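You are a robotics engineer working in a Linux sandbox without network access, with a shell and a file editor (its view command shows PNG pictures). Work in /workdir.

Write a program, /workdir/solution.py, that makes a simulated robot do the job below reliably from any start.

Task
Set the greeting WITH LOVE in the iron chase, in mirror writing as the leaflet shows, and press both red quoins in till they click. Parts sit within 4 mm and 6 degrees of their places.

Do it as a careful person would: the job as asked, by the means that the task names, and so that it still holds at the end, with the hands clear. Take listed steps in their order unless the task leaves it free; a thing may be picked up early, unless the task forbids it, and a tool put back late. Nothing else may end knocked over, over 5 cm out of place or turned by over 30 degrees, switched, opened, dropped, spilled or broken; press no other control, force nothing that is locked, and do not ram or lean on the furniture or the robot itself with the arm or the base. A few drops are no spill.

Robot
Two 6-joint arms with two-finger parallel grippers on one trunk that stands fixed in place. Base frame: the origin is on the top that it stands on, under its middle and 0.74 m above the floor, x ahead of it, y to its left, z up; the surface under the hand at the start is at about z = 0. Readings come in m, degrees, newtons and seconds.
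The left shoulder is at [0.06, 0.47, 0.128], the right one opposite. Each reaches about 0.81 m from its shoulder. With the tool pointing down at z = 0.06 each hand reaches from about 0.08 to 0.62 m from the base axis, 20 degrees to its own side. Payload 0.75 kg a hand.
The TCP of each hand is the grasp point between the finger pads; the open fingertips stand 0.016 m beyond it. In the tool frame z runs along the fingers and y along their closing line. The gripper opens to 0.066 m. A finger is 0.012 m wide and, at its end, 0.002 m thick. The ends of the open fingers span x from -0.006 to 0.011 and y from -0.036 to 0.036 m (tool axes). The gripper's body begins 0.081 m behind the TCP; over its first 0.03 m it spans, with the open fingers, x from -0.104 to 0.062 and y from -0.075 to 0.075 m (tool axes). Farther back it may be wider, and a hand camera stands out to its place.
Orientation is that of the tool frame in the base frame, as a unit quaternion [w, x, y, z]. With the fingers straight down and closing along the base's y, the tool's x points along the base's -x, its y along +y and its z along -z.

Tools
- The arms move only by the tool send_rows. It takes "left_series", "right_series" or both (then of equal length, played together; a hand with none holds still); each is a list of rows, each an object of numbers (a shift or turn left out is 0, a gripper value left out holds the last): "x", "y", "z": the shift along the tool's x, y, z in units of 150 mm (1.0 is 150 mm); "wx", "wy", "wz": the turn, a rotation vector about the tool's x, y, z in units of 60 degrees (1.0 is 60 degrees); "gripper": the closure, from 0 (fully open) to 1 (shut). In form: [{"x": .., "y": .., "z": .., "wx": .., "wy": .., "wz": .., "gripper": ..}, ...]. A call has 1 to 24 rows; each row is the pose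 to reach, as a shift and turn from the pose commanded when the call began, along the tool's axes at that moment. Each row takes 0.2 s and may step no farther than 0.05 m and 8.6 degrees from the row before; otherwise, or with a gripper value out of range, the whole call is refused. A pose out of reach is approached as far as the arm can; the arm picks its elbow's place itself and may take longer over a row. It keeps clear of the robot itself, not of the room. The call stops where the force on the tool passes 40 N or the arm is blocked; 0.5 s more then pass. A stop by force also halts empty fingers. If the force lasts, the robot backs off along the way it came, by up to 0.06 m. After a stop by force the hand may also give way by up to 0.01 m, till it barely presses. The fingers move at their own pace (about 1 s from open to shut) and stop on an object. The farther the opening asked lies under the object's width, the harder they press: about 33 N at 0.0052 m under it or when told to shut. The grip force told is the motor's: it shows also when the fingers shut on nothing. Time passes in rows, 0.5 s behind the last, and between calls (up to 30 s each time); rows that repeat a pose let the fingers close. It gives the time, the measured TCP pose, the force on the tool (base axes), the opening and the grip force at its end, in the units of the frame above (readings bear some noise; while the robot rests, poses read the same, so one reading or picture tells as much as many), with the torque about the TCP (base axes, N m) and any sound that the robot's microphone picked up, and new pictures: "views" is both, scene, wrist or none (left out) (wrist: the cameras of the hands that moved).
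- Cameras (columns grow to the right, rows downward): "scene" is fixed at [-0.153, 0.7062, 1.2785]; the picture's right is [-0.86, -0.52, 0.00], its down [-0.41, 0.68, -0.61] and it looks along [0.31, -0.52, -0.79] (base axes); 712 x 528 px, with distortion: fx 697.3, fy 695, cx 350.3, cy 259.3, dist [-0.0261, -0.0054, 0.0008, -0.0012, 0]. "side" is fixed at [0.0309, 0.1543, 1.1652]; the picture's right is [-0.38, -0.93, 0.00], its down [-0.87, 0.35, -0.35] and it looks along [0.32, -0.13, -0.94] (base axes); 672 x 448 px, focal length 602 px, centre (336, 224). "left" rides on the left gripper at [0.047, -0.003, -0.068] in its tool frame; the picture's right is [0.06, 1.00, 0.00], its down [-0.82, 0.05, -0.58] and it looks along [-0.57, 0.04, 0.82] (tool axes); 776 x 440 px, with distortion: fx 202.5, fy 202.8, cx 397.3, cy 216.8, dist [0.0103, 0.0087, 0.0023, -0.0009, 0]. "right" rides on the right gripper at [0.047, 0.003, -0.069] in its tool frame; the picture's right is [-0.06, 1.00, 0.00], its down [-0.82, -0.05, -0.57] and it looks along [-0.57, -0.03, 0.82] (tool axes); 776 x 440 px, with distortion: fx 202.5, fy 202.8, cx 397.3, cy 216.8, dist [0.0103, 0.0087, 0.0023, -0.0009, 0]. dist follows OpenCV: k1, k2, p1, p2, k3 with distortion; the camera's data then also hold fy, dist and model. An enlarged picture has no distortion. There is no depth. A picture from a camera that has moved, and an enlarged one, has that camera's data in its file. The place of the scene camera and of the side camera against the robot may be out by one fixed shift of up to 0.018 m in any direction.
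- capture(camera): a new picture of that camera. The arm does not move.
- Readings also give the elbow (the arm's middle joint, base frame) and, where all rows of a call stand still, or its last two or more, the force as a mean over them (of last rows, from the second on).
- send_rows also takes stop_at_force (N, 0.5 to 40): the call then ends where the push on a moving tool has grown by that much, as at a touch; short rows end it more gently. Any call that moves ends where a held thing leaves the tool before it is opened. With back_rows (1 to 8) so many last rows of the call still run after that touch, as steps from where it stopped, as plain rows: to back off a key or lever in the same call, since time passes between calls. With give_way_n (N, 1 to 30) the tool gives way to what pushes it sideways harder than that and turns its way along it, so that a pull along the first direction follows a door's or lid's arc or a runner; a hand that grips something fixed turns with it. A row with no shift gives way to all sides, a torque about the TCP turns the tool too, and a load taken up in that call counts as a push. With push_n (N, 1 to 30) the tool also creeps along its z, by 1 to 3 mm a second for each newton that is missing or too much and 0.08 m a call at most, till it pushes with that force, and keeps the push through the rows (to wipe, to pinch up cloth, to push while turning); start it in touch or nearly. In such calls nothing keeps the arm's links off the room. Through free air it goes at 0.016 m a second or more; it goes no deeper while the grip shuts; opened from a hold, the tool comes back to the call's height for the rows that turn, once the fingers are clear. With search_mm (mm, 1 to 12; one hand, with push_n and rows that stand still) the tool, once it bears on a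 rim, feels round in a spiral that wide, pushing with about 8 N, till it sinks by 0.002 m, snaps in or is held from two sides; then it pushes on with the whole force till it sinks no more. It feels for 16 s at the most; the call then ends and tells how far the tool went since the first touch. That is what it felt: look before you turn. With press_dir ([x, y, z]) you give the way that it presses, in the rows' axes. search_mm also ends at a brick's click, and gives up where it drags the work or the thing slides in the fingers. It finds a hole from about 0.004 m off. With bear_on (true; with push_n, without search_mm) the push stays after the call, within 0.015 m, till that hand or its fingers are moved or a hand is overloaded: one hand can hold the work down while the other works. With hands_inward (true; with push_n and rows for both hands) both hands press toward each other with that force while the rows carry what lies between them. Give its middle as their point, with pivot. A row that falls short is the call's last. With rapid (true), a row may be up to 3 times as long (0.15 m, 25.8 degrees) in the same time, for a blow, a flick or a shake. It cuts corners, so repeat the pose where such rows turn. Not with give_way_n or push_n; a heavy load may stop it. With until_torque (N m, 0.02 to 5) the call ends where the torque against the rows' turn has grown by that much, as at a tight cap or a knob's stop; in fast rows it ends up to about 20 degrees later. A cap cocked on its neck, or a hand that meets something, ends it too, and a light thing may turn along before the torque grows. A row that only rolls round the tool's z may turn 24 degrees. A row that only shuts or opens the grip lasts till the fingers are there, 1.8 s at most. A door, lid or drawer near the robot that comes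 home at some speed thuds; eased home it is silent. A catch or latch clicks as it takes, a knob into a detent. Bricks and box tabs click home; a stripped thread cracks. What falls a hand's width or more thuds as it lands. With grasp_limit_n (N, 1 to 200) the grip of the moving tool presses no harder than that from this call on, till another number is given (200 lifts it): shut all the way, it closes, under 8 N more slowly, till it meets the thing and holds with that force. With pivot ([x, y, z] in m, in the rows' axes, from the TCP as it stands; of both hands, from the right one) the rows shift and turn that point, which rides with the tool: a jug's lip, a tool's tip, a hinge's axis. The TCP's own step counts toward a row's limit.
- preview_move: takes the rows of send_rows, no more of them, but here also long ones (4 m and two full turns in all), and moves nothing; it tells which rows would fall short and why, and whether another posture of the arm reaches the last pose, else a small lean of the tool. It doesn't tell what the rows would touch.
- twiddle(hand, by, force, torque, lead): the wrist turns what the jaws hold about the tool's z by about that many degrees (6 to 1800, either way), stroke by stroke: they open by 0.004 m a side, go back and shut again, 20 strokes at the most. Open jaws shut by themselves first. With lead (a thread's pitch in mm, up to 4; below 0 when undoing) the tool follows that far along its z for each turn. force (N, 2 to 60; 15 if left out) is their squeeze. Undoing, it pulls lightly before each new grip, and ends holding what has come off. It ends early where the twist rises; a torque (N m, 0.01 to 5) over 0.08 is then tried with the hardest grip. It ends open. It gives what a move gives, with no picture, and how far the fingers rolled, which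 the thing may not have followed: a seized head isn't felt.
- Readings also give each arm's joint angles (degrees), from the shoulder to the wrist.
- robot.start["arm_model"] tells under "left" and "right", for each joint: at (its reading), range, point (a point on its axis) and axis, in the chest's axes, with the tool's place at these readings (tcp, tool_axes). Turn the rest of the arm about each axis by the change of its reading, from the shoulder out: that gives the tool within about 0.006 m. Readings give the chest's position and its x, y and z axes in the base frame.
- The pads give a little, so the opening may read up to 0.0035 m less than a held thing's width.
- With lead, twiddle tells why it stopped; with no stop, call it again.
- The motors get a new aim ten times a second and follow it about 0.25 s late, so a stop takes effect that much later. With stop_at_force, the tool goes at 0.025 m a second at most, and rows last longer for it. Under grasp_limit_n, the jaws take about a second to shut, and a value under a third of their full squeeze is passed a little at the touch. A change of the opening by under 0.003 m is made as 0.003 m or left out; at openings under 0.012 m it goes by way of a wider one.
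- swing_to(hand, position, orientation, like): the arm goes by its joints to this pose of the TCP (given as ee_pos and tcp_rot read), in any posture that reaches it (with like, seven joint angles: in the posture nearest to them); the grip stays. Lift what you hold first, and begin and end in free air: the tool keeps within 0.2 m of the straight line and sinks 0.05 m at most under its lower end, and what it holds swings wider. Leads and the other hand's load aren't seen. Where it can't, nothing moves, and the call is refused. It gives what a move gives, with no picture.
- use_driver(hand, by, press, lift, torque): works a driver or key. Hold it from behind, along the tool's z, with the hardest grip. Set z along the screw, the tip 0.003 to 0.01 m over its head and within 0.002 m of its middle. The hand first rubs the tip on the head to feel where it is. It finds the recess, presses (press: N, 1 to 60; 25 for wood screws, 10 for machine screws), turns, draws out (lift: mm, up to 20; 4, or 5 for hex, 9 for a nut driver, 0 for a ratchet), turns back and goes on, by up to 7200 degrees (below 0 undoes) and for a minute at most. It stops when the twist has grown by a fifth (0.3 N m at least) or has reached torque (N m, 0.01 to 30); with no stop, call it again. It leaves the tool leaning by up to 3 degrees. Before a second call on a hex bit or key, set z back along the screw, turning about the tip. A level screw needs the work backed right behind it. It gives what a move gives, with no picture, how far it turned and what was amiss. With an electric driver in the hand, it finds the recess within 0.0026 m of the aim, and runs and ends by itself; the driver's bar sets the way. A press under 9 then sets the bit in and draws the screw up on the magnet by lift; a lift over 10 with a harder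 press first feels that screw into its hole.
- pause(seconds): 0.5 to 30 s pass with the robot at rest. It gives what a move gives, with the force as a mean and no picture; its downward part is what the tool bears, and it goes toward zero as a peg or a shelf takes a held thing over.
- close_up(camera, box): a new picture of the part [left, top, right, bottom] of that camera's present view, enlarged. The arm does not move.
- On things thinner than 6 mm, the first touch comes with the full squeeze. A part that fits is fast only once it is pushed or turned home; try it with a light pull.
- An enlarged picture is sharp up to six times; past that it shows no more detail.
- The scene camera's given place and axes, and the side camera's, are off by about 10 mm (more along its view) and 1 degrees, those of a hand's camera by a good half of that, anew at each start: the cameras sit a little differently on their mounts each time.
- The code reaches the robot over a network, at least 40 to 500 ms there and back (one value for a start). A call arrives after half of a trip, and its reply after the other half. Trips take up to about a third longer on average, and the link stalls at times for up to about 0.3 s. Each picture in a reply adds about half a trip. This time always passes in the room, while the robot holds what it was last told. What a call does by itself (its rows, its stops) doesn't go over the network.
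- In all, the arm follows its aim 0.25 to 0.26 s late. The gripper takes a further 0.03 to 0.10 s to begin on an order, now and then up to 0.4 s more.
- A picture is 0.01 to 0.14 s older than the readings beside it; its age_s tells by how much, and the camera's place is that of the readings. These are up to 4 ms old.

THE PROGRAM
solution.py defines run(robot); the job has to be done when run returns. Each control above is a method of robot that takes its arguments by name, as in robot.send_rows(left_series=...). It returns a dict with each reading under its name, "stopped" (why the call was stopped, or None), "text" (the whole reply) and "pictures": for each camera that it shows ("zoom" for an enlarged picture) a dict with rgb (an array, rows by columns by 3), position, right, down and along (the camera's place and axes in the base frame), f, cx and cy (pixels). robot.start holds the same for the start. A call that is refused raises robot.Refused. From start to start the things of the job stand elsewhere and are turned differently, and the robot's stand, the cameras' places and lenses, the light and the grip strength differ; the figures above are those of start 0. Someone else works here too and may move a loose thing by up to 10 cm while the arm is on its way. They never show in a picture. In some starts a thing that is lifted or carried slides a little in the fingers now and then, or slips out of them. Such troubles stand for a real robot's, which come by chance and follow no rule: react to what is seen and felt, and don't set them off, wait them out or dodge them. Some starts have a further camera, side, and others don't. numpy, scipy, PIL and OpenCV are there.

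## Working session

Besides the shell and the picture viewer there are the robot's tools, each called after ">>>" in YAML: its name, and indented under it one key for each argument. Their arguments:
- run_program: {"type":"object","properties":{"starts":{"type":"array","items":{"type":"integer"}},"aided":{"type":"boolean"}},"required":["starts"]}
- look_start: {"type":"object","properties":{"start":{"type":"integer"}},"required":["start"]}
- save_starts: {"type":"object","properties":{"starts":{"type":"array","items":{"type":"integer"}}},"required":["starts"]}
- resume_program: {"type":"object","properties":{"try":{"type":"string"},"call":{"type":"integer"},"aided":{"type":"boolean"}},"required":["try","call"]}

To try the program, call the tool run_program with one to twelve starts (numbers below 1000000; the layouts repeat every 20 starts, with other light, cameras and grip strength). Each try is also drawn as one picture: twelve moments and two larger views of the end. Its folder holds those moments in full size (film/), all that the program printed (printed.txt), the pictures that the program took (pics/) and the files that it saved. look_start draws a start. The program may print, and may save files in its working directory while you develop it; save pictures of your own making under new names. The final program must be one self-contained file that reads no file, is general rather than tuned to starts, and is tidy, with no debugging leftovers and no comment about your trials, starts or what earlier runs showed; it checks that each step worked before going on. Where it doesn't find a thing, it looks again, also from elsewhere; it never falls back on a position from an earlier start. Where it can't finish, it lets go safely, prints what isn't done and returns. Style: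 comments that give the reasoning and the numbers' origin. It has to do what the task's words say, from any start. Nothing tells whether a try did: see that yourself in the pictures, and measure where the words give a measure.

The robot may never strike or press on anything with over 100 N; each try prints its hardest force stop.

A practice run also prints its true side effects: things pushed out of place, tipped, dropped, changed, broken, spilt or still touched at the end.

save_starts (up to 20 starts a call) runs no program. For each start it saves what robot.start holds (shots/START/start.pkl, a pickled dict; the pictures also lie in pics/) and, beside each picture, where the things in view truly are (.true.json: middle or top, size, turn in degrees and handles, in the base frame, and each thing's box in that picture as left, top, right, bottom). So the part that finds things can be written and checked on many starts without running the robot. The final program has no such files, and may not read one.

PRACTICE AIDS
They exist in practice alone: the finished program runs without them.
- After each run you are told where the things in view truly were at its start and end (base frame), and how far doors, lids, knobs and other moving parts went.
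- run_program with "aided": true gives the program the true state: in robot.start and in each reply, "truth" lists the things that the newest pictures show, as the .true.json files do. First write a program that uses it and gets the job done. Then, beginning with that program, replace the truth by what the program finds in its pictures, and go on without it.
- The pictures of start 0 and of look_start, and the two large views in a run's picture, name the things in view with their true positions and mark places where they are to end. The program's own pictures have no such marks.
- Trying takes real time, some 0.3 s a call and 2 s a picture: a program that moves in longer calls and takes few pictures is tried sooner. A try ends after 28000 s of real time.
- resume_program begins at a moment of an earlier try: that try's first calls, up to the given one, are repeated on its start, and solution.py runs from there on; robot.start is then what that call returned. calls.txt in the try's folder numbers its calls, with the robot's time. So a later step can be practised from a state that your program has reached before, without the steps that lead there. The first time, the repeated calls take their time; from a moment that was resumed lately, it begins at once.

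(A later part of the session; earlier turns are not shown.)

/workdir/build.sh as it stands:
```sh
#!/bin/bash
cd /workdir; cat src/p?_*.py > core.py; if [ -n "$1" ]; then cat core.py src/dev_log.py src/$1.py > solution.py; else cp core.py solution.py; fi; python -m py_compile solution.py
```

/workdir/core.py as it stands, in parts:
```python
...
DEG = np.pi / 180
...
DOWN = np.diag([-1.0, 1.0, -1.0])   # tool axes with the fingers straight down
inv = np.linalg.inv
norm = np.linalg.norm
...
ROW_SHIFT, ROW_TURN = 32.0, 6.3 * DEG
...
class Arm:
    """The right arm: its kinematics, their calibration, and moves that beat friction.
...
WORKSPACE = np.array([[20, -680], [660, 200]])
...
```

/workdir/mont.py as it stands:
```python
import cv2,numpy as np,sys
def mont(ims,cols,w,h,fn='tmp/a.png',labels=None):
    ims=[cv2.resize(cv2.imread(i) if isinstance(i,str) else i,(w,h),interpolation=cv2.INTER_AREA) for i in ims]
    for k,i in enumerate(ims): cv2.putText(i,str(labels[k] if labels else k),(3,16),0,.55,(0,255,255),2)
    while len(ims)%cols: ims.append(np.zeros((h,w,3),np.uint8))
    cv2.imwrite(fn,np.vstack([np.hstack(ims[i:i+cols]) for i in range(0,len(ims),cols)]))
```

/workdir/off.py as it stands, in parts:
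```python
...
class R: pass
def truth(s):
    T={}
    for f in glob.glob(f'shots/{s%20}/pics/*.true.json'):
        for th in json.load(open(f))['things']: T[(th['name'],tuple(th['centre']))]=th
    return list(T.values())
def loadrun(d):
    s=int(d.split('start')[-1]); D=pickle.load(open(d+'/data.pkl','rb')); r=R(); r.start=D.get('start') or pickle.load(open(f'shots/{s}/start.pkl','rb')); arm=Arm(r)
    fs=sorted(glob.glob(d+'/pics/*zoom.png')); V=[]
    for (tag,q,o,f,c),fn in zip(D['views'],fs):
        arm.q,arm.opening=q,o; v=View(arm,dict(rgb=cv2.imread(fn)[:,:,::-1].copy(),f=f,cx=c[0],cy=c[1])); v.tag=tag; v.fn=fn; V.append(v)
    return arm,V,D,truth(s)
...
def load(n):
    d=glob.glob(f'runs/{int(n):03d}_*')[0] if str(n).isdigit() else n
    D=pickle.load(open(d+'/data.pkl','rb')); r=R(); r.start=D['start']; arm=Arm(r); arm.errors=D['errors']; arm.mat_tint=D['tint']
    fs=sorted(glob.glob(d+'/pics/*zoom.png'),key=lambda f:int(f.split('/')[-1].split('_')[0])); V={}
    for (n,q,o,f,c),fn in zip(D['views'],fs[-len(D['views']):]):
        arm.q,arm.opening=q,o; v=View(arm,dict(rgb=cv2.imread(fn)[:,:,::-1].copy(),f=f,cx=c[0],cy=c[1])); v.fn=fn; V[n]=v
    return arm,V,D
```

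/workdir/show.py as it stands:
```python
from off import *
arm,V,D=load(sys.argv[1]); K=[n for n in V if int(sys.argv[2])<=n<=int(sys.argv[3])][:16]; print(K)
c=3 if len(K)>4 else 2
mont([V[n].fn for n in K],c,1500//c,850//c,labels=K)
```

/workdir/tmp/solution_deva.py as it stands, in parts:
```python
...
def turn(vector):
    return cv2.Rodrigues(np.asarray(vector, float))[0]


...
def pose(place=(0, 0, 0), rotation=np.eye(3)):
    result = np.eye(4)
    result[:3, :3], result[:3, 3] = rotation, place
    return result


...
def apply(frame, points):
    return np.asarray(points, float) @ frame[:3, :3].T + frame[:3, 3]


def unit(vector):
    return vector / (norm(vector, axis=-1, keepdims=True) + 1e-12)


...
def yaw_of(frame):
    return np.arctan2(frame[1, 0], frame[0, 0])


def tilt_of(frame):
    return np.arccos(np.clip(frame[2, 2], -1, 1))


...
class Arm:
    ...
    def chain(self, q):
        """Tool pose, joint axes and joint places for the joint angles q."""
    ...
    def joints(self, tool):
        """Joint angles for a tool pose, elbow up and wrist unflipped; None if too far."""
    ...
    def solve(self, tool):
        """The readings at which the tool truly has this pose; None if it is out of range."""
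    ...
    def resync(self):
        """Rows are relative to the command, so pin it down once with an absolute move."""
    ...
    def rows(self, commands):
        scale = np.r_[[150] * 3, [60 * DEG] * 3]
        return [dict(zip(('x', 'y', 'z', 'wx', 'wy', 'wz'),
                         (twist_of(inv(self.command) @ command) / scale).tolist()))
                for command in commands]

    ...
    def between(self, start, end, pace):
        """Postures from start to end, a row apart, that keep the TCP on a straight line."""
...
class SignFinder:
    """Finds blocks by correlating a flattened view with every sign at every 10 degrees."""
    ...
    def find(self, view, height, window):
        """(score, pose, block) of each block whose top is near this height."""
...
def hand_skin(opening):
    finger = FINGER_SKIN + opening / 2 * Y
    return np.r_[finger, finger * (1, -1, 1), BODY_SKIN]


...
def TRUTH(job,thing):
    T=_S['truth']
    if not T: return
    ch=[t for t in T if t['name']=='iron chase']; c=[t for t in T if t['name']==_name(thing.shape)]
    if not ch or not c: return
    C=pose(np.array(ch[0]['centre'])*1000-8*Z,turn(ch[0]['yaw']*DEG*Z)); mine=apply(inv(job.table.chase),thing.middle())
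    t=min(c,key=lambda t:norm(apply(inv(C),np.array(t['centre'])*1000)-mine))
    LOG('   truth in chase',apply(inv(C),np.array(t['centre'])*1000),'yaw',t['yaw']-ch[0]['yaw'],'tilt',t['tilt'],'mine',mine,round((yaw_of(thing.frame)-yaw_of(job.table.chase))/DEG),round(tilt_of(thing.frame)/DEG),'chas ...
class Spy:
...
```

>>> resume_program:
  try: "015_start2"
  call: 386

```text
start 2: the program ran to its end; ended at 759 s after 17 calls; force stops 0; side effects: none; picture: runs/016_start2/film.png
truly, at the start (base frame, m): iron chase middle [0.35, -0.217, 0.017], turned -90.0 degrees; wooden spacing bar middle [0.485, -0.217, 0.023], turned -90.0 degrees; letter o block middle [0.307, -0.076, 0.021], turned -55.0 degrees; letter t block middle [0.258, -0.142, 0.021], turned -81.0 degrees; heart block middle [0.368, 0.082, 0.016], turned 98.0 degrees; letter w block middle [0.535, -0.22, 0.021], turned -161.0 degrees; letter e block middle [0.223, -0.033, 0.021], turned 180.0 degrees; letter v block middle [0.25, -0.334, 0.021], turned 18.0 degrees; letter h block middle [0.187, -0.188, 0.017], turned 99.0 degrees; letter l block middle [0.295, -0.394, 0.021], turned -144.0 degrees; hexagon block middle [0.435, -0.486, 0.021], turned 172.0 degrees; letter i block middle [0.586, -0.479, 0.012], turned 169.0 degrees; red spring quoin middle [0.478, -0.403, 0.019], turned -80.0 degrees; red spring quoin middle [0.527, -0.479, 0.019], turned -13.0 degrees; brown spacer strip middle [0.455, 0.387, 0.021], turned -90.0 degrees; teal front cover middle [0.428, 0.582, 0.024], turned -90.0 degrees
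truly, at the end (base frame, m): iron chase middle [0.35, -0.217, 0.017], turned -90.0 degrees; wooden spacing bar middle [0.35, -0.217, 0.022], turned 90.0 degrees; letter o block middle [0.321, -0.232, 0.028], turned -90.0 degrees; letter t block middle [0.38, -0.233, 0.028], turned -90.0 degrees; heart block middle [0.321, -0.289, 0.028], turned -90.0 degrees; letter w block middle [0.38, -0.284, 0.028], turned -90.0 degrees; letter e block middle [0.321, -0.167, 0.028], turned -90.0 degrees; letter v block middle [0.321, -0.197, 0.028], turned -90.0 degrees; letter h block middle [0.38, -0.203, 0.028], turned 90.0 degrees; letter l block middle [0.321, -0.262, 0.028], turned -90.0 degrees; hexagon block middle [0.38, -0.171, 0.028], turned -90.0 degrees; letter i block middle [0.38, -0.256, 0.028], turned -90.0 degrees; red spring quoin middle [0.478, -0.403, 0.019], turned -80.0 degrees; red spring quoin middle [0.38, -0.141, 0.026], turned -90.0 degrees; green project board middle [0.38, -0.217, 0.009], turned -90.0 degrees; letter n block middle [0.492, -0.057, 0.021], turned -95.0 degrees
], [-0.0002, 0.0001, 1.0]] 
9 [0.3831, -0.1422, 0.0522] [-0.2, -0.1, 17.5] None | right joints allow a turn about the tool's z of: [30.0, -310.0]
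chest position: [-0.0002, -0.0001, 0.1282]
chest axes: [[1.0, 0.0, 0.0002], [0.0, 1.0, -0.0001], [-0.0002, 0.0001, 1.0]] 
10 [0.3831, -0.1422, 0.0521] [-2.2, -1.9, 20.1] None | right joints allow a turn about the tool's z of: [30.0, -310.0]
chest position: [-0.0002, -0.0001, 0.1282]
chest axes: [[1.0, 0.0, 0.0002], [0.0, 1.0, -0.0001], [-0.0002, 0.0001, 1.0]] 
11 [0.3825, -0.1423, 0.0512] [-3.7, -3.5, 22.1] None | right joints allow a turn about the tool's z of: [30.0, -310.0]
chest position: [-0.0002, -0.0001, 0.1282]
chest axes: [[1.0, 0.0, 0.0003], [0.0, 1.0, -0.0001], [-0.0003, 0.0001, 1.0]]
heard: snap 
12 [0.3825, -0.1422, 0.0512] [-4.0, -4.8, 25.7] None | right joints allow a turn about the tool's z of: [30.0, -310.0]
chest position: [-0.0002, -0.0001, 0.1282]
chest axes: [[1.0, 0.0, 0.0003], [0.0, 1.0, -0.0001], [-0.0003, 0.0001, 1.0]] 
13 [0.3826, -0.1422, 0.0512] [-4.5, -4.6, 29.3] None | right joints allow a turn about the tool's z of: [30.0, -310.0]
chest position: [-0.0002, -0.0001, 0.1282]
chest axes: [[1.0, 0.0, 0.0004], [0.0, 1.0, -0.0001], [-0.0004, 0.0001, 1.0]] 
14 [0.3826, -0.1421, 0.0511] [-5.9, -5.3, 31.6] None | right joints allow a turn about the tool's z of: [30.0, -310.0]
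chest position: [-0.0002, -0.0001, 0.1282]
chest axes: [[1.0, 0.0, 0.0004], [0.0, 1.0, -0.0002], [-0.0004, 0.0002, 1.0]] 
15 [0.3827, -0.142, 0.0511] [-6.3, -7.1, 34.4] None | right joints allow a turn about the tool's z of: [30.0, -310.0]
chest position: [-0.0002, -0.0001, 0.1282]
chest axes: [[1.0, 0.0, 0.0004], [0.0, 1.0, -0.0002], [-0.0004, 0.0002, 1.0]] 
time_s: 759.4
left_ee_pos: [0.3963, 0.4684, 0.2829]
left_tcp_rot: [-0.009, 0.0, 1.0, 0.0]
left_force: [0.2, 0.8, 0.2]
left_wrist_torque: [0.01, 0.0, -0.03]
left_gripper_width: 0.0659
left_grip_force: 0.0
left_joint angles: [0.3, -2.8, 0.0, 82.9, 0.0, 101.0, 0.3]
left_elbow: [0.105, 0.4701, 0.431]
right_ee_pos: [0.3776, -0.1474, 0.0716]
right_tcp_rot: [0.008, 0.723, 0.691, -0.012]
right_force: [-1.2, -0.7, -5.3]
right_wrist_torque: [-0.01, -0.07, 0.04]
right_gripper_width: 0.0
right_grip_force: 26.0
right_joint angles: [45.8, 24.1, 0.0, 86.6, -0.9, 70.6, 138.7]
right_elbow: [0.183, -0.3429, 0.377]
right joints allow a turn about the tool's z of: [30.0, -310.0]
chest position: [-0.0002, -0.0001, 0.1282]
chest axes: [[1.0, 0.0, 0.0], [0.0, 1.0, 0.0], [0.0, 0.0, 1.0]]
```

```bash
cd /workdir && cat > t10.py <<'E'
from off import *
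for s in range(20):
    T=[t for t in truth(s) if any(k in t['name'] for k in ('block','quoin','spacing bar'))]
    st=pickle.load(open(f'shots/{s}/start.pkl','rb')); r=R(); r.start=st; arm=Arm(r)
    ch=[t for t in truth(s) if t['name']=='iron chase'][0]
    out=[]
    for t in T:
        c=np.array(t['centre'])*1000; rad=norm(c[:2]-arm.shoulder[:2])
        if c[1]>250: continue
        n=t['name'].replace('letter ','').replace(' block','').replace('red spring ','').replace('wooden spacing ','')
        if rad<200 or rad>570 or t['tilt']>30 or c[2]>24: out.append(f"{n} r{rad:.0f} z{c[2]:.0f} t{t['tilt']}")
    print(s,len(T),arm.shoulder.round(),'chase r%.0f yaw %d'%(norm(np.array(ch['centre'][:2])*1000-arm.shoulder[:2]),ch['yaw']),'|',', '.join(out))
E
python t10.py; python show.py runs/015_start7 205 215 2>&1 | tail -3
```

```text
0 13 [  60. -470.  128.] chase r344 yaw -4 | t r670 z21 t0, e r634 z18 t21, v r141 z19 t20, h r170 z12 t0
1 15 [  60. -470.  128.] chase r385 yaw -90 | heart r598 z21 t0, w r658 z21 t0, quoin r575 z19 t0, quoin r157 z19 t0
2 13 [  60. -470.  128.] chase r385 yaw -90 | heart r632 z16 t20
3 13 [  60. -470.  128.] chase r372 yaw -89 | o r665 z21 t0, e r638 z21 t0, i r150 z21 t0
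4 13 [  60. -470.  128.] chase r385 yaw -90 | t r691 z21 t0, heart r600 z21 t0, h r130 z16 t20, quoin r127 z15 t19
5 13 [  60. -470.  128.] chase r385 yaw -90 | t r583 z21 t0, heart r598 z17 t22, e r636 z21 t0, v r176 z16 t12, quoin r139 z14 t17
6 14 [  60. -470.  128.] chase r328 yaw -90 | e r606 z21 t0, h r181 z17 t23, quoin r175 z19 t0
7 15 [  60. -470.  128.] chase r385 yaw -90 | e r675 z21 t0, h r183 z21 t0, quoin r128 z11 t90
8 14 [  60. -470.  128.] chase r385 yaw -90 | w r572 z21 t0, e r654 z21 t0, l r195 z12 t0, i r199 z21 t0
9 13 [  60. -470.  128.] chase r385 yaw -90 | o r652 z21 t0, heart r660 z21 t0, hexagon r150 z21 t0
10 14 [  60. -470.  128.] chase r385 yaw -90 | t r599 z21 t0, i r133 z12 t0
11 15 [  60. -470.  128.] chase r385 yaw -90 | t r598 z21 t0, h r177 z16 t19, quoin r146 z19 t0
12 14 [  60. -470.  128.] chase r385 yaw -90 | t r200 z12 t0, e r642 z21 t0, l r176 z21 t0, quoin r175 z19 t0
13 13 [  60. -470.  128.] chase r372 yaw -88 | t r674 z21 t0, e r628 z21 t0, v r141 z21 t0
14 14 [  60. -470.  128.] chase r385 yaw -90 | t r628 z18 t19, w r587 z21 t0, e r646 z21 t0, l r191 z19 t25, quoin r158 z19 t0
15 15 [  60. -470.  128.] chase r385 yaw -90 | o r638 z21 t0, heart r585 z21 t0, e r612 z21 t0
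16 13 [  60. -470.  128.] chase r385 yaw -90 | t r635 z21 t0, heart r654 z21 t0, w r616 z21 t0, h r137 z18 t25
17 14 [  60. -470.  128.] chase r327 yaw 55 | o r620 z21 t0, heart r635 z21 t0, v r140 z17 t14, i r175 z21 t0
18 13 [  60. -470.  128.] chase r385 yaw -90 | e r658 z21 t0, hexagon r169 z21 t0, quoin r157 z19 t0
19 13 [  60. -470.  128.] chase r385 yaw -90 | t r639 z21 t0, v r177 z21 t0, l r131 z12 t0
[207, 209, 211, 213, 215]
```

View /workdir/tmp/a.png

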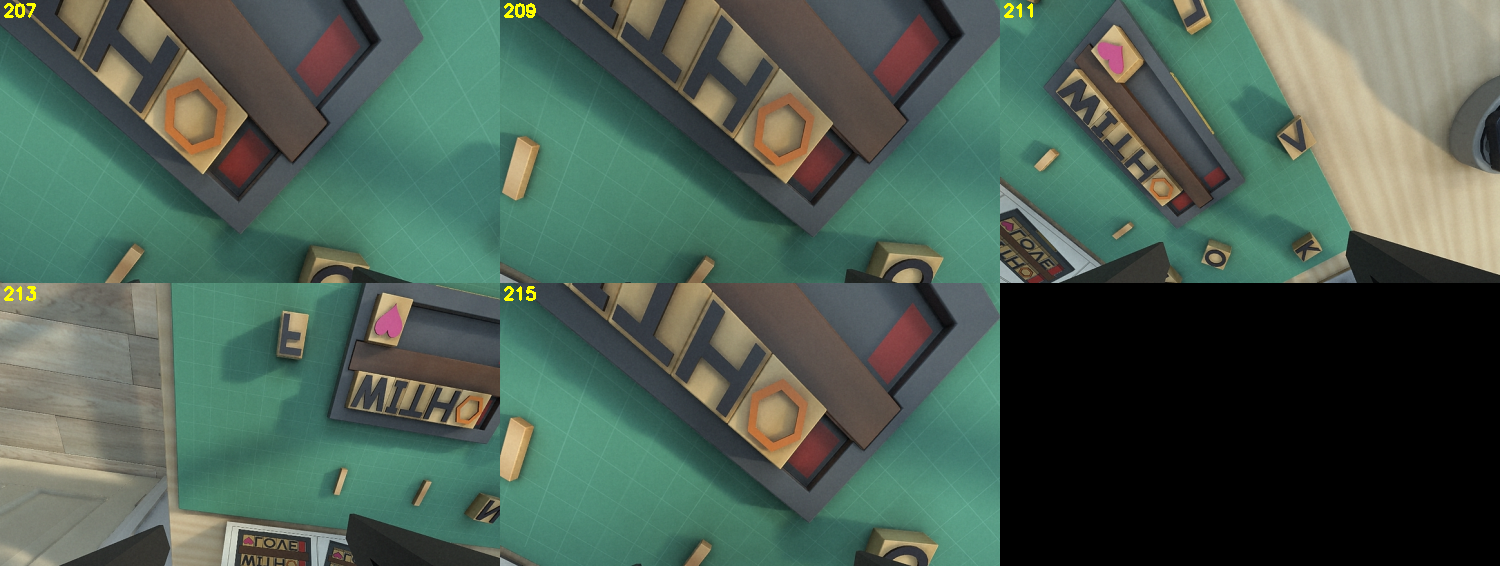

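```bash
cd /workdir && cat > solution.py <<'E'
def run(robot):
    print(robot.start['right_ee_pos'],robot.start['right_tcp_rot'])
    r=robot.preview_move(right_series=[{'x':0.3,'z':1.0},{'x':0.8,'y':-0.8,'z':1.8},{'x':1.0,'y':-0.9,'z':1.9},{'x':0.3,'z':1.0}])
    print({k:v for k,v in r.items() if k!='pictures'})
    r=robot.preview_move(right_series=[{'x':0.3,'z':1.0}])
    print({k:v for k,v in r.items() if k!='pictures'})
    r=robot.preview_move(right_series=[{'x':1.0,'y':-0.9,'z':1.9}])
    print({k:v for k,v in r.items() if k!='pictures'})
E
```

```text
(no output)
```

>>> run_program:
  starts: [0]

```text
start 0: the program ran to its end; ended at 1 s after 3 calls; force stops 0; side effects: none; picture: runs/017_start0/film.png
truly, at the start (base frame, m): iron chase middle [0.326, -0.251, 0.017], turned -4.0 degrees; wooden spacing bar middle [0.485, -0.217, 0.023], turned -90.0 degrees; letter o block middle [0.211, -0.111, 0.021], turned 20.0 degrees; letter t block middle [0.506, 0.03, 0.021], turned 148.0 degrees; heart block middle [0.407, -0.069, 0.021], turned 27.0 degrees; letter w block middle [0.357, -0.148, 0.021], turned -167.0 degrees; letter e block middle [0.386, 0.074, 0.018], turned -57.0 degrees; letter v block middle [0.194, -0.427, 0.019], turned 52.0 degrees; letter h block middle [0.145, -0.323, 0.012], turned -39.0 degrees; letter l block middle [0.178, -0.211, 0.012], turned -88.0 degrees; hexagon block middle [0.263, -0.451, 0.021], turned -75.0 degrees; letter i block middle [0.411, -0.159, 0.021], turned 96.0 degrees; red spring quoin middle [0.523, -0.381, 0.019], turned 44.0 degrees; red spring quoin middle [0.555, -0.465, 0.019], turned -123.0 degrees; brown spacer strip middle [0.455, 0.387, 0.021], turned -90.0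 degrees; teal back cover middle [0.35, 0.387, 0.037], turned -90.0 degrees
truly, at the end (base frame, m): iron chase middle [0.326, -0.251, 0.017], turned -4.0 degrees; wooden spacing bar middle [0.485, -0.217, 0.023], turned -90.0 degrees; letter o block middle [0.211, -0.111, 0.021], turned 20.0 degrees; letter t block middle [0.506, 0.03, 0.021], turned 148.0 degrees; heart block middle [0.407, -0.069, 0.021], turned 27.0 degrees; letter w block middle [0.357, -0.148, 0.021], turned -167.0 degrees; letter e block middle [0.386, 0.074, 0.018], turned -57.0 degrees; letter v block middle [0.194, -0.427, 0.019], turned 52.0 degrees; letter h block middle [0.145, -0.323, 0.012], turned -39.0 degrees; letter l block middle [0.178, -0.211, 0.012], turned -88.0 degrees; hexagon block middle [0.263, -0.451, 0.021], turned -75.0 degrees; letter i block middle [0.411, -0.159, 0.021], turned 96.0 degrees; red spring quoin middle [0.523, -0.381, 0.019], turned 44.0 degrees; red spring quoin middle [0.555, -0.465, 0.019], turned -123.0 degrees; brown spacer strip middle [0.455, 0.387, 0.021], turned -90.0 degrees; teal back cover middle [0.35, 0.387, 0.037], turned -90.0 degrees
[0.2878, -0.3043, 0.3189] [-0.007, -0.001, 1.0, -0.004]
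{'stopped': None, 'text': "right hand would fall short: row 2, 3, 4 (row 2: the arm would meet the robot's body; short by 0.037 m and 0.0 degrees; another posture of the arm reaches the last pose)", 'right hand would fall short': "row 2, 3, 4 (row 2: the arm would meet the robot's body; short by 0.037 m and 0.0 degrees; another posture of the arm reaches the last pose)"}
{'stopped': None, 'text': 'every row is in reach', 'every row is in reach': ''}
{'stopped': None, 'text': "right hand would fall short: row 1 (row 1: the arm would meet the robot's body; short by 0.079 m and 0.0 degrees; no clear posture reaches the last pose from here)", 'right hand would fall short': "row 1 (row 1: the arm would meet the robot's body; short by 0.079 m and 0.0 degrees; no clear posture reaches the last pose from here)"}
```

```bash
cd /workdir && cat > t11.py <<'E'
from off import *
arm,V,D=load('runs/015_start7'); S=SignFinder(); C=D['chase']
for n in V:
    if n<130 or n>216: continue
    for sc,f,b in S.find(V[n],29,WORKSPACE):
        if b.name in 'LF' or sc<0.86: print(n,b.name,round(sc,2),apply(f,b.middle),'in chase',apply(inv(C)@f,b.middle),round(yaw_of(f)/DEG),round(tilt_of(f)/DEG))
E
python t11.py
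```

```text
132 L 0.9 [ 238.45 -275.42   21.37] in chase [  62.08 -113.71   13.05] 171 1
155 L 0.8 [ 381.44 -213.5    25.35] in chase [ 1.31 29.8  15.65] 91 3
157 F 0.97 [ 348.03 -372.1    22.23] in chase [159.63  -4.91  13.14] -88 3
168 L 0.8 [ 383.79 -213.42   19.34] in chase [ 1.26 32.1   9.62] 92 10
193 L 0.87 [ 238.89 -274.92   21.03] in chase [  61.58 -113.27   12.7 ] 170 0
204 L 0.9 [ 238.65 -275.37   20.69] in chase [  62.03 -113.52   12.36] 171 0
209 L 0.81 [ 394.4  -173.79   15.66] in chase [-38.28  42.99   5.77] 0 6
213 F 0.97 [ 347.03 -371.64   20.31] in chase [159.17  -5.93  11.24] -88 0
```

```bash
cd /workdir && cat > src/dev_map.py <<'E'
def run(robot):
    arm=Arm(robot); arm.resync(); rng=np.random.default_rng(0); out=[]
    foot=arm.shoulder*(1,1,0)
    while len(out)<700:
        b=rng.uniform(-15,75)*DEG; z=rng.uniform(18,50) if rng.random()<.7 else rng.uniform(50,200)
        lean=np.r_[rng.normal(0,22,2)*DEG,0]
        if norm(lean)>55*DEG: continue
        R=turn(b*Z)@turn(lean)@DOWN@turn(rng.uniform(-165,165)*DEG*Z)
        rad=turn(b*Z)@X
        a,c=pose(foot+rad*290+z*Z,R),pose(foot+rad*70+z*Z,R)
        qa=arm.solve(a)
        if qa is None: continue
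        path=arm.between(arm.q,qa,ROW_SHIFT); path=[arm.chain(q)[0] for q in path[::-1][::max(1,len(path)//6)][::-1]]
        r=robot.preview_move(right_series=arm.rows(path+[c]))
        out.append((a,c,len(path)+1,r['text']))
    pickle.dump(dict(out=out,start=dict(robot.start)),open('map.pkl','wb'))
    print(out[0][2:],out[1][2:])
E
./build.sh dev_map
```

```text
(no output)
```

>>> run_program:
  starts: [0]
  aided: true

```text
start 0: the program ran to its end; ended at 200 s after 701 calls; force stops 0; side effects: none; picture: runs/018_start0/film.png
truly, at the start (base frame, m): iron chase middle [0.326, -0.251, 0.017], turned -4.0 degrees; wooden spacing bar middle [0.485, -0.217, 0.023], turned -90.0 degrees; letter o block middle [0.211, -0.111, 0.021], turned 20.0 degrees; letter t block middle [0.506, 0.03, 0.021], turned 148.0 degrees; heart block middle [0.407, -0.069, 0.021], turned 27.0 degrees; letter w block middle [0.357, -0.148, 0.021], turned -167.0 degrees; letter e block middle [0.386, 0.074, 0.018], turned -57.0 degrees; letter v block middle [0.194, -0.427, 0.019], turned 52.0 degrees; letter h block middle [0.145, -0.323, 0.012], turned -39.0 degrees; letter l block middle [0.178, -0.211, 0.012], turned -88.0 degrees; hexagon block middle [0.263, -0.451, 0.021], turned -75.0 degrees; letter i block middle [0.411, -0.159, 0.021], turned 96.0 degrees; red spring quoin middle [0.523, -0.381, 0.019], turned 44.0 degrees; red spring quoin middle [0.555, -0.465, 0.019], turned -123.0 degrees; brown spacer strip middle [0.455, 0.387, 0.021], turned -90.0 degrees; teal back cover middle [0.35, 0.387, 0.037], turned -90.0 degrees
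truly, at the end (base frame, m): iron chase middle [0.326, -0.251, 0.017], turned -4.0 degrees; wooden spacing bar middle [0.485, -0.217, 0.023], turned -90.0 degrees; letter o block middle [0.211, -0.111, 0.021], turned 20.0 degrees; letter t block middle [0.506, 0.03, 0.021], turned 148.0 degrees; heart block middle [0.407, -0.069, 0.021], turned 27.0 degrees; letter w block middle [0.357, -0.148, 0.021], turned -167.0 degrees; letter e block middle [0.386, 0.074, 0.018], turned -57.0 degrees; letter v block middle [0.194, -0.427, 0.019], turned 52.0 degrees; letter h block middle [0.145, -0.323, 0.012], turned -39.0 degrees; letter l block middle [0.178, -0.211, 0.012], turned -88.0 degrees; hexagon block middle [0.263, -0.451, 0.021], turned -75.0 degrees; letter i block middle [0.411, -0.159, 0.021], turned 96.0 degrees; red spring quoin middle [0.523, -0.381, 0.019], turned 44.0 degrees; red spring quoin middle [0.555, -0.465, 0.019], turned -123.0 degrees; brown spacer strip middle [0.455, 0.387, 0.021], turned -90.0 degrees; teal back cover middle [0.35, 0.387, 0.037], turned -90.0 degrees
(9, "right hand would fall short: row 9 (row 9: the arm would meet the robot's body; short by 0.113 m and 0.0 degrees; no clear posture reaches the last pose from here)") (7, 'right hand would fall short: row 6, 7 (row 6: joint 6 at its end (1 is at the shoulder); short by 0.005 m and 47.0 degrees; no clear posture reaches the last pose from here; it does with the tool turned by [11.0, 28.0, -1.0] degrees about the base axes)')
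```

```bash
cd /workdir && cat > t12.py <<'E'
from off import *
import re,collections
D=pickle.load(open('runs/018_start0/map.pkl','rb')); r=R(); r.start=D['start']; arm=Arm(r); foot=arm.shoulder*(1,1,0)
why=collections.Counter(); B=[]
for a,c,n,t in D['out']:
    m=re.search(r'\(row (\d+): ([^;]*); short by ([\d.]+) m and ([\d.]+) deg',t)
    if not m: why[t[:40]]+=1; continue
    why[(int(m[1])==n,m[2][:40])]+=1
    if int(m[1])==n and 'body' in m[2]:
        d=float(m[3])*1000; p=c.copy(); p[:3,3]+=unit((a-c)[:3,3])*d; B.append((p,float(m[4])))
for k,v in why.most_common(): print(v,k)
pickle.dump(B,open('tmp/B.pkl','wb'))
rows=[]
for p,ang in B:
    q=arm.joints(p); S=apply(p,hand_skin(66)); rad=norm(S[:,:2]-foot[:2],axis=1); i=rad.argmin()
    rows.append([norm(p[:2,3]-foot[:2]),p[2,3],ang,*(q/DEG),rad[i],S[i,2],*hand_skin(66)[i]])
rows=np.array(rows); np.set_printoptions(precision=0); print(rows[:60]); print(np.percentile(rows,[0,5,25,50,75,95,100],axis=0))
E
python t12.py
```

```text
585 (True, "the arm would meet the robot's body")
63 (False, 'joint 6 at its end (1 is at the shoulder')
48 every row is in reach
3 (True, 'joint 6 at its end (1 is at the shoulder')
1 (True, "the arm can't take that pose from this p")
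[[ 183.   19.    0.   39.  -25.  159.    5.   34.  129.   78.  232.  -42.  -42. -230.]
 [ 148.   41.    0.   89.  -34.  161.  -25.   52.   56.   60.  255.   42.  -42. -230.]
 [ 178.   19.    0.  -25.  -12.  158.   44.   51.  -22.   94.  112.   64.  -24. -110.]
 [ 183.   50.    0.   65.  -24.  154.  -29.   53.   93.   93.  140.   24.  -75. -100.]
 [ 179.   22.    0.   35.  -13.  149.   14.   52.  -84.  108.  102.   24.   75.  -72.]
 [ 101.  190.    0.  -54.  -51.  146.   33.  113. -136.    4.  245.    0.   75.  -86.]
 [ 148.   31.    0.   44.    0.  139.   -4.   73.   48.  118.   35.    8.  -35.   16.]
 [  74.  168.    0.   43.  -48.  143.  -17.  105.  -97.   12.  279.  -24.   75. -100.]
 [ 175.   21.    0.   32.  -12.  148.  -12.   53.   75.  109.  105.   24.  -75.  -72.]
 [ 163.   42.    0.   32.   -2.  146.   32.   72.   36.  100.  119.   24.  -75.  -72.]
 [ 146.   52.    0.   24.  -20.  156.   34.   67.   86.   72.  155.  -24.  -75. -100.]
 [ 101.  183.    0.   84.  -67.  147.  -32.  108.  -11.    3.  364.   42.    0. -204.]
 [ 134.   90.    0.   79.  -18.  142.  -14.   83.  169.   66.  222. -116.  -24.  -90.]
 [ 169.   49.    0.   -4.  -20.  149.   20.   60. -117.   98.  121.    0.   75.  -72.]
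 [ 144.   22.    0.   62.  -21.  155.    3.   52.   13.   83.   94.   64.  -24.  -66.]
 [ 146.   27.    0.   52.   -2.  142.    5.   70.   33.  114.   25.    8.  -35.   16.]
 [ 144.   47.    0.  -12.  -24.  151.    8.   61.  -42.   87.  119.   64.   24.  -66.]
 [ 182.   30.    0.   33.  -15.  153.   31.   52. -123.  101.   85.   24.   75.  -72.]
 [ 145.   69.    0.   81.  -16.  147.  -24.   75.    5.   91.  143.   64.   24.  -66.]
 [ 188.   49.    0.   32.  -29.  155.  -12.   44.  -59.   91.  131.   24.   75. -100.]
 [ 159.   87.    0.   60.  -37.  150.   -7.   63.   81.   73.  180.   24.  -75. -100.]
 [ 178.   47.    0.  -15.  -29.  156.   19.   48. -129.   83.  131.  -24.   75. -100.]
 [ 100.  138.    0.   89.  -58.  149.  -17.   87.   92.    7.  225.   24.  -75. -100.]
 [ 123.   37.    0.  -14.  -15.  150.   11.   67.  -23.   83.  123.   64.   24.  -66.]
 [  86.  121.    0.  -11.  -56.  152.   13.   87.  104.   19.  221.  -24.  -75. -100.]
 [ 136.   40.    0.   38.   -4.  142.   -6.   74.   -1.  112.  128.   64.   24.  -66.]
 [ 220.   64.    0.   54.  -32.  161.  -49.   36.  162.   58.  232.  -42.  -42. -230.]
 [ 137.   77.    0.   89.  -26.  159.  -38.   78.   72.   52.  139.   64.  -24.  -88.]
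 [ 185.   39.    0.   35.  -22.  155.   29.   49.   67.   93.  119.  -24.  -75. -100.]
 [ 174.   50.    0.   35.  -45.  166.  -24.   36.    7.   37.  238.   42.    0. -230.]
 [ 150.   41.    0.   48.   -9.  145.   13.   68.  -81.  101.  135.   24.   75.  -72.]
 [ 182.   42.    0.   37.  -22.  152.  -18.   51.   94.   98.  135.   24.  -75. -100.]
 [ 128.   44.    0.   33.  -21.  152.   11.   65.  142.   46.  152. -116.  -24.  -90.]
 [ 157.   31.    0.   17.  -27.  157.   -1.   47.   30.   84.  136.   64.  -24. -110.]
 [ 114.   92.    0.    6.  -20.  143.   -5.   85.   33.   84.  181.   64.  -24.  -66.]
 [ 190.   63.    0.   39.  -37.  158.  -15.   41.  -87.   74.  265.    0.   42. -230.]
 [ 123.   29.    0.   39.  -13.  150.    5.   65.   -5.   87.  113.   64.    0.  -66.]
 [ 171.   46.    0.   -6.  -19.  147.   -7.   59.  -81.  105.  126.    0.   75.  -72.]
 [ 156.   41.    0.   43.  -20.  150.   -8.   58.   49.  103.  111.   64.  -24.  -66.]
 [ 134.   36.    0.  -12.   -3.  142.    3.   74.  134.  109.   38.   -2.  -35.   16.]
 [ 143.   40.    0.   -1.    2.  138.   -0.   78.  133.  114.   44.   -2.  -35.   16.]
 [ 156.   44.    0.   29.    2.  136.  -11.   78.  -61.  118.   51.    8.   35.   16.]
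 [ 177.   25.    0.   47.  -11.  149.  -23.   55.  111.  106.   95.   24.  -75.  -72.]
 [ 154.   35.    0.    1.  -12.  146.   -7.   63.  -89.  101.  123.  -24.   75.  -72.]
 [ 127.   45.    0.   49.  -27.  155.   15.   63.  -40.   66.  117.   64.   24.  -66.]
 [ 170.   45.    0.   54.  -39.  162.    6.   40.  127.   45.  246.  -42.  -42. -230.]
 [ 130.   42.    0.   51.  -17.  149.    6.   66.  -46.   90.  122.   64.   24.  -66.]
 [ 132.   64.    0.    2.   -6.  139.    1.   82.  160.   89.  205. -116.  -24.  -90.]
 [ 190.   76.    0.  -17.  -45.  163.   37.   44.   22.   31.  244.   42.  -42. -230.]
 [ 162.   49.    0.   41.  -24.  155.   30.   59.   77.   75.  140.  -24.  -75. -100.]
 [ 176.   35.    0.  -24.  -17.  152.   27.   55. -171.   78.  188. -116.   24. -140.]
 [ 187.   38.    0.   15.  -16.  152.   31.   54.   30.  103.  110.   24.  -75.  -86.]
 [ 197.   27.    0.    0.  -18.  159.   48.   44.   -4.   93.  190.   42.  -42. -204.]
 [ 152.   23.    0.   14.   -3.  143.   11.   67.   38.  114.   47.   11.  -49.  -11.]
 [ 176.   36.    0.   31.  -18.  150.  -14.   54.  -89.  101.  110.  -24.   75.  -72.]
 [ 172.   57.    0.   43.  -23.  150.   21.   59.   62.   96.  159.   24.  -75. -100.]
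 [ 161.   22.    0.   41.   -8.  145.   -2.   60.  -91.  111.  113.    0.   75.  -72.]
 [ 171.   24.    0.  -30.   -8.  148.   22.   59.   69.  107.   98.  -24.  -75.  -72.]
 [ 177.   38.    0.   -2.  -15.  153.   36.   58.  -96.   98.  137.   24.   75. -100.]
 [ 153.   29.    0.   31.  -14.  149.    9.   59.   21.  103.  109.   64.  -24.  -66.]]
[[  74.   18.    0.  -64.  -77.  132.  -66.   19. -177.    1.   15. -116.  -75. -230.]
 [  93.   20.    0.  -27.  -54.  138.  -41.   33. -136.   16.   45. -116.  -75. -230.]
 [ 140.   29.    0.    4.  -29.  146.  -15.   51.  -68.   66.  106.  -24.  -42. -110.]
 [ 157.   40.    0.   29.  -19.  151.    1.   62.   11.   91.  131.   11.  -24.  -86.]
 [ 178.   53.    0.   52.  -10.  156.   16.   74.   86.  106.  194.   42.   42.  -66.]
 [ 210.  131.    0.   89.    5.  162.   40.   93.  150.  114.  256.   64.   75.   16.]
 [ 263.  194.    0.  143.   16.  169.   70.  113.  175.  120.  367.   64.   75.   16.]]
```

```bash
cd /workdir && cat > t13.py <<'E'
from off import *
D=pickle.load(open('runs/018_start0/map.pkl','rb')); r=R(); r.start=D['start']; arm=Arm(r); foot=arm.shoulder*(1,1,0)
B=np.array([p for p,a in pickle.load(open('tmp/B.pkl','rb')) if p[2,3]<100]); print(len(B))
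def dist(P,z0,z1): 
    d=P-foot; return np.hypot(norm(d[...,:2],axis=-1),d[...,2]-np.clip(d[...,2],z0,z1))
def model(v,B):
    S=v[2:].reshape(-1,4); S=np.r_[S,S*(1,-1,1,1)]
    P=np.einsum('nij,kj->nki',B[:,:3,:3],S[:,:3])+B[:,None,:3,3]
    return dist(P,v[0],v[1])-S[:,3]
for init in ([[0,33,10,110],[0,60,-85,110],[50,0,-85,110],[-100,0,-115,110],[0,0,-190,130],[0,0,-120,130]],[[0,33,10,110],[0,60,-85,110],[50,0,-85,110],[-100,0,-115,110],[0,0,-190,130]]):
    v=np.r_[0,60,np.ravel(init)].astype(float)
    for T in (8,3,1,.3):
        f=lambda v: -T*np.log(np.exp(-model(v,B)/T).sum(1))
        v=least_squares(f,v,loss='soft_l1',f_scale=2).x
    e=model(v,B).min(1); print(v[:2],'\n',v[2:].reshape(-1,4),np.percentile(e,[0,2,10,50,90,98,100]),np.bincount(model(v,B).argmin(1)%len(init)))
    be=np.arctan2(*(B[:,:2,3]-foot[:2]).T[::-1])/DEG
    for lo in range(-15,75,15): m=(be>lo)&(be<lo+15); print(lo,np.percentile(e[m],[10,50,90]))
E
python t13.py
```

```text
500
[46.95 39.92] 
 [[     0.27     33.86      6.96    121.79]
 [    -2.95     38.73    -55.64    149.17]
 [ 61640.55 -25038.88  25598.65  71145.4 ]
 [  -172.74    -54.31   -120.21     65.99]
 [     0.73    -57.23    -91.18    141.61]
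 [   -12.17      1.79   -139.8     186.94]] [-23.67 -11.89  -6.94   0.02   5.84   9.54  12.37] [110 210  76   6  75  23]
-15 [-6.08  0.14  6.68]
0 [-4.74  0.01  4.77]
15 [-4.51  1.47  6.29]
30 [-2.98  2.14  7.57]
45 [-7.94 -0.4   5.37]
60 [-10.54  -3.4    1.05]
[78.01 39.7 ] 
 [[     0.25     33.83      6.98    121.83]
 [    -2.84     38.78    -53.74    148.33]
 [110386.96 -44426.84  45087.61 127106.04]
 [  -117.88     28.47   -133.14    110.3 ]
 [    -0.82    -47.09    -91.6     150.73]] [-23.58 -11.47  -6.99  -0.02   6.09  10.02  20.69] [109 200  78  13 100]
-15 [-6.22  0.06  6.79]
0 [-5.25  0.08  4.32]
15 [-4.21  1.5   6.81]
30 [-4.12  1.97  7.33]
45 [-7.89 -0.18  5.61]
60 [-10.4  -3.5   1. ]
```

```bash
cd /workdir && cat > t13.py <<'E'
from off import *
D=pickle.load(open('runs/018_start0/map.pkl','rb')); r=R(); r.start=D['start']; arm=Arm(r); foot=arm.shoulder*(1,1,0)
B=np.array([p for p,a in pickle.load(open('tmp/B.pkl','rb')) if p[2,3]<130]); print(len(B))
S=np.array([apply(p,hand_skin(66))-foot for p in B])
r_=norm(S[...,:2],axis=-1); z=S[...,2]
def show(n,f,v):
    v=least_squares(f,v,loss='soft_l1',f_scale=3).x; print(n,v,np.percentile(f(v),[0,2,10,50,90,98,100]))
show('capsule',lambda v:np.hypot(r_,z-np.clip(z,0,v[0])).min(1)-v[1],[60,120.])
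show('cone',lambda v:(r_+v[2]*np.maximum(0,z-v[0])).min(1)-v[1],[100,115.,.4])
for yaw in (0,45):
  L=S@turn(yaw*DEG*Z)
  show('box',lambda v:norm(np.maximum(np.maximum(np.array([-v[0],-v[1],0])-L,L-np.array([v[0],v[1],v[2]])),0),axis=-1).min(1)-v[3],[50,50,80,60.])
im=np.full((800,600,3),255,np.uint8)
for s in S:
    rr=norm(s[:,:2],axis=1); i=np.hypot(rr,s[:,2]-np.clip(s[:,2],0,70)).argmin(); be=np.arctan2(s[i,1],s[i,0])/DEG
    cv2.circle(im,(int(rr[i]*3),800-int(s[i,2]*3)),2,(int(np.clip(128+be*2,0,255)),0,int(np.clip(200-be*2.5,0,255))),-1)
cv2.imwrite('tmp/a.png',im)
E
python t13.py
```

```text
553
capsule [ 13.93 121.85] [-27.47 -20.5  -12.24   0.11  10.47  14.3   18.97]
cone [ 74.21 114.31   1.51] [-37.14 -24.13 -10.48   0.15   8.77  15.75  35.55]
box [54.59 41.98 48.16 56.68] [-33.44 -14.17  -9.11  -0.05   7.6   12.33  24.6 ]
box [26.54 13.15 29.4  91.21] [-26.79 -18.46 -11.41   0.14  10.25  17.04  22.92]
```

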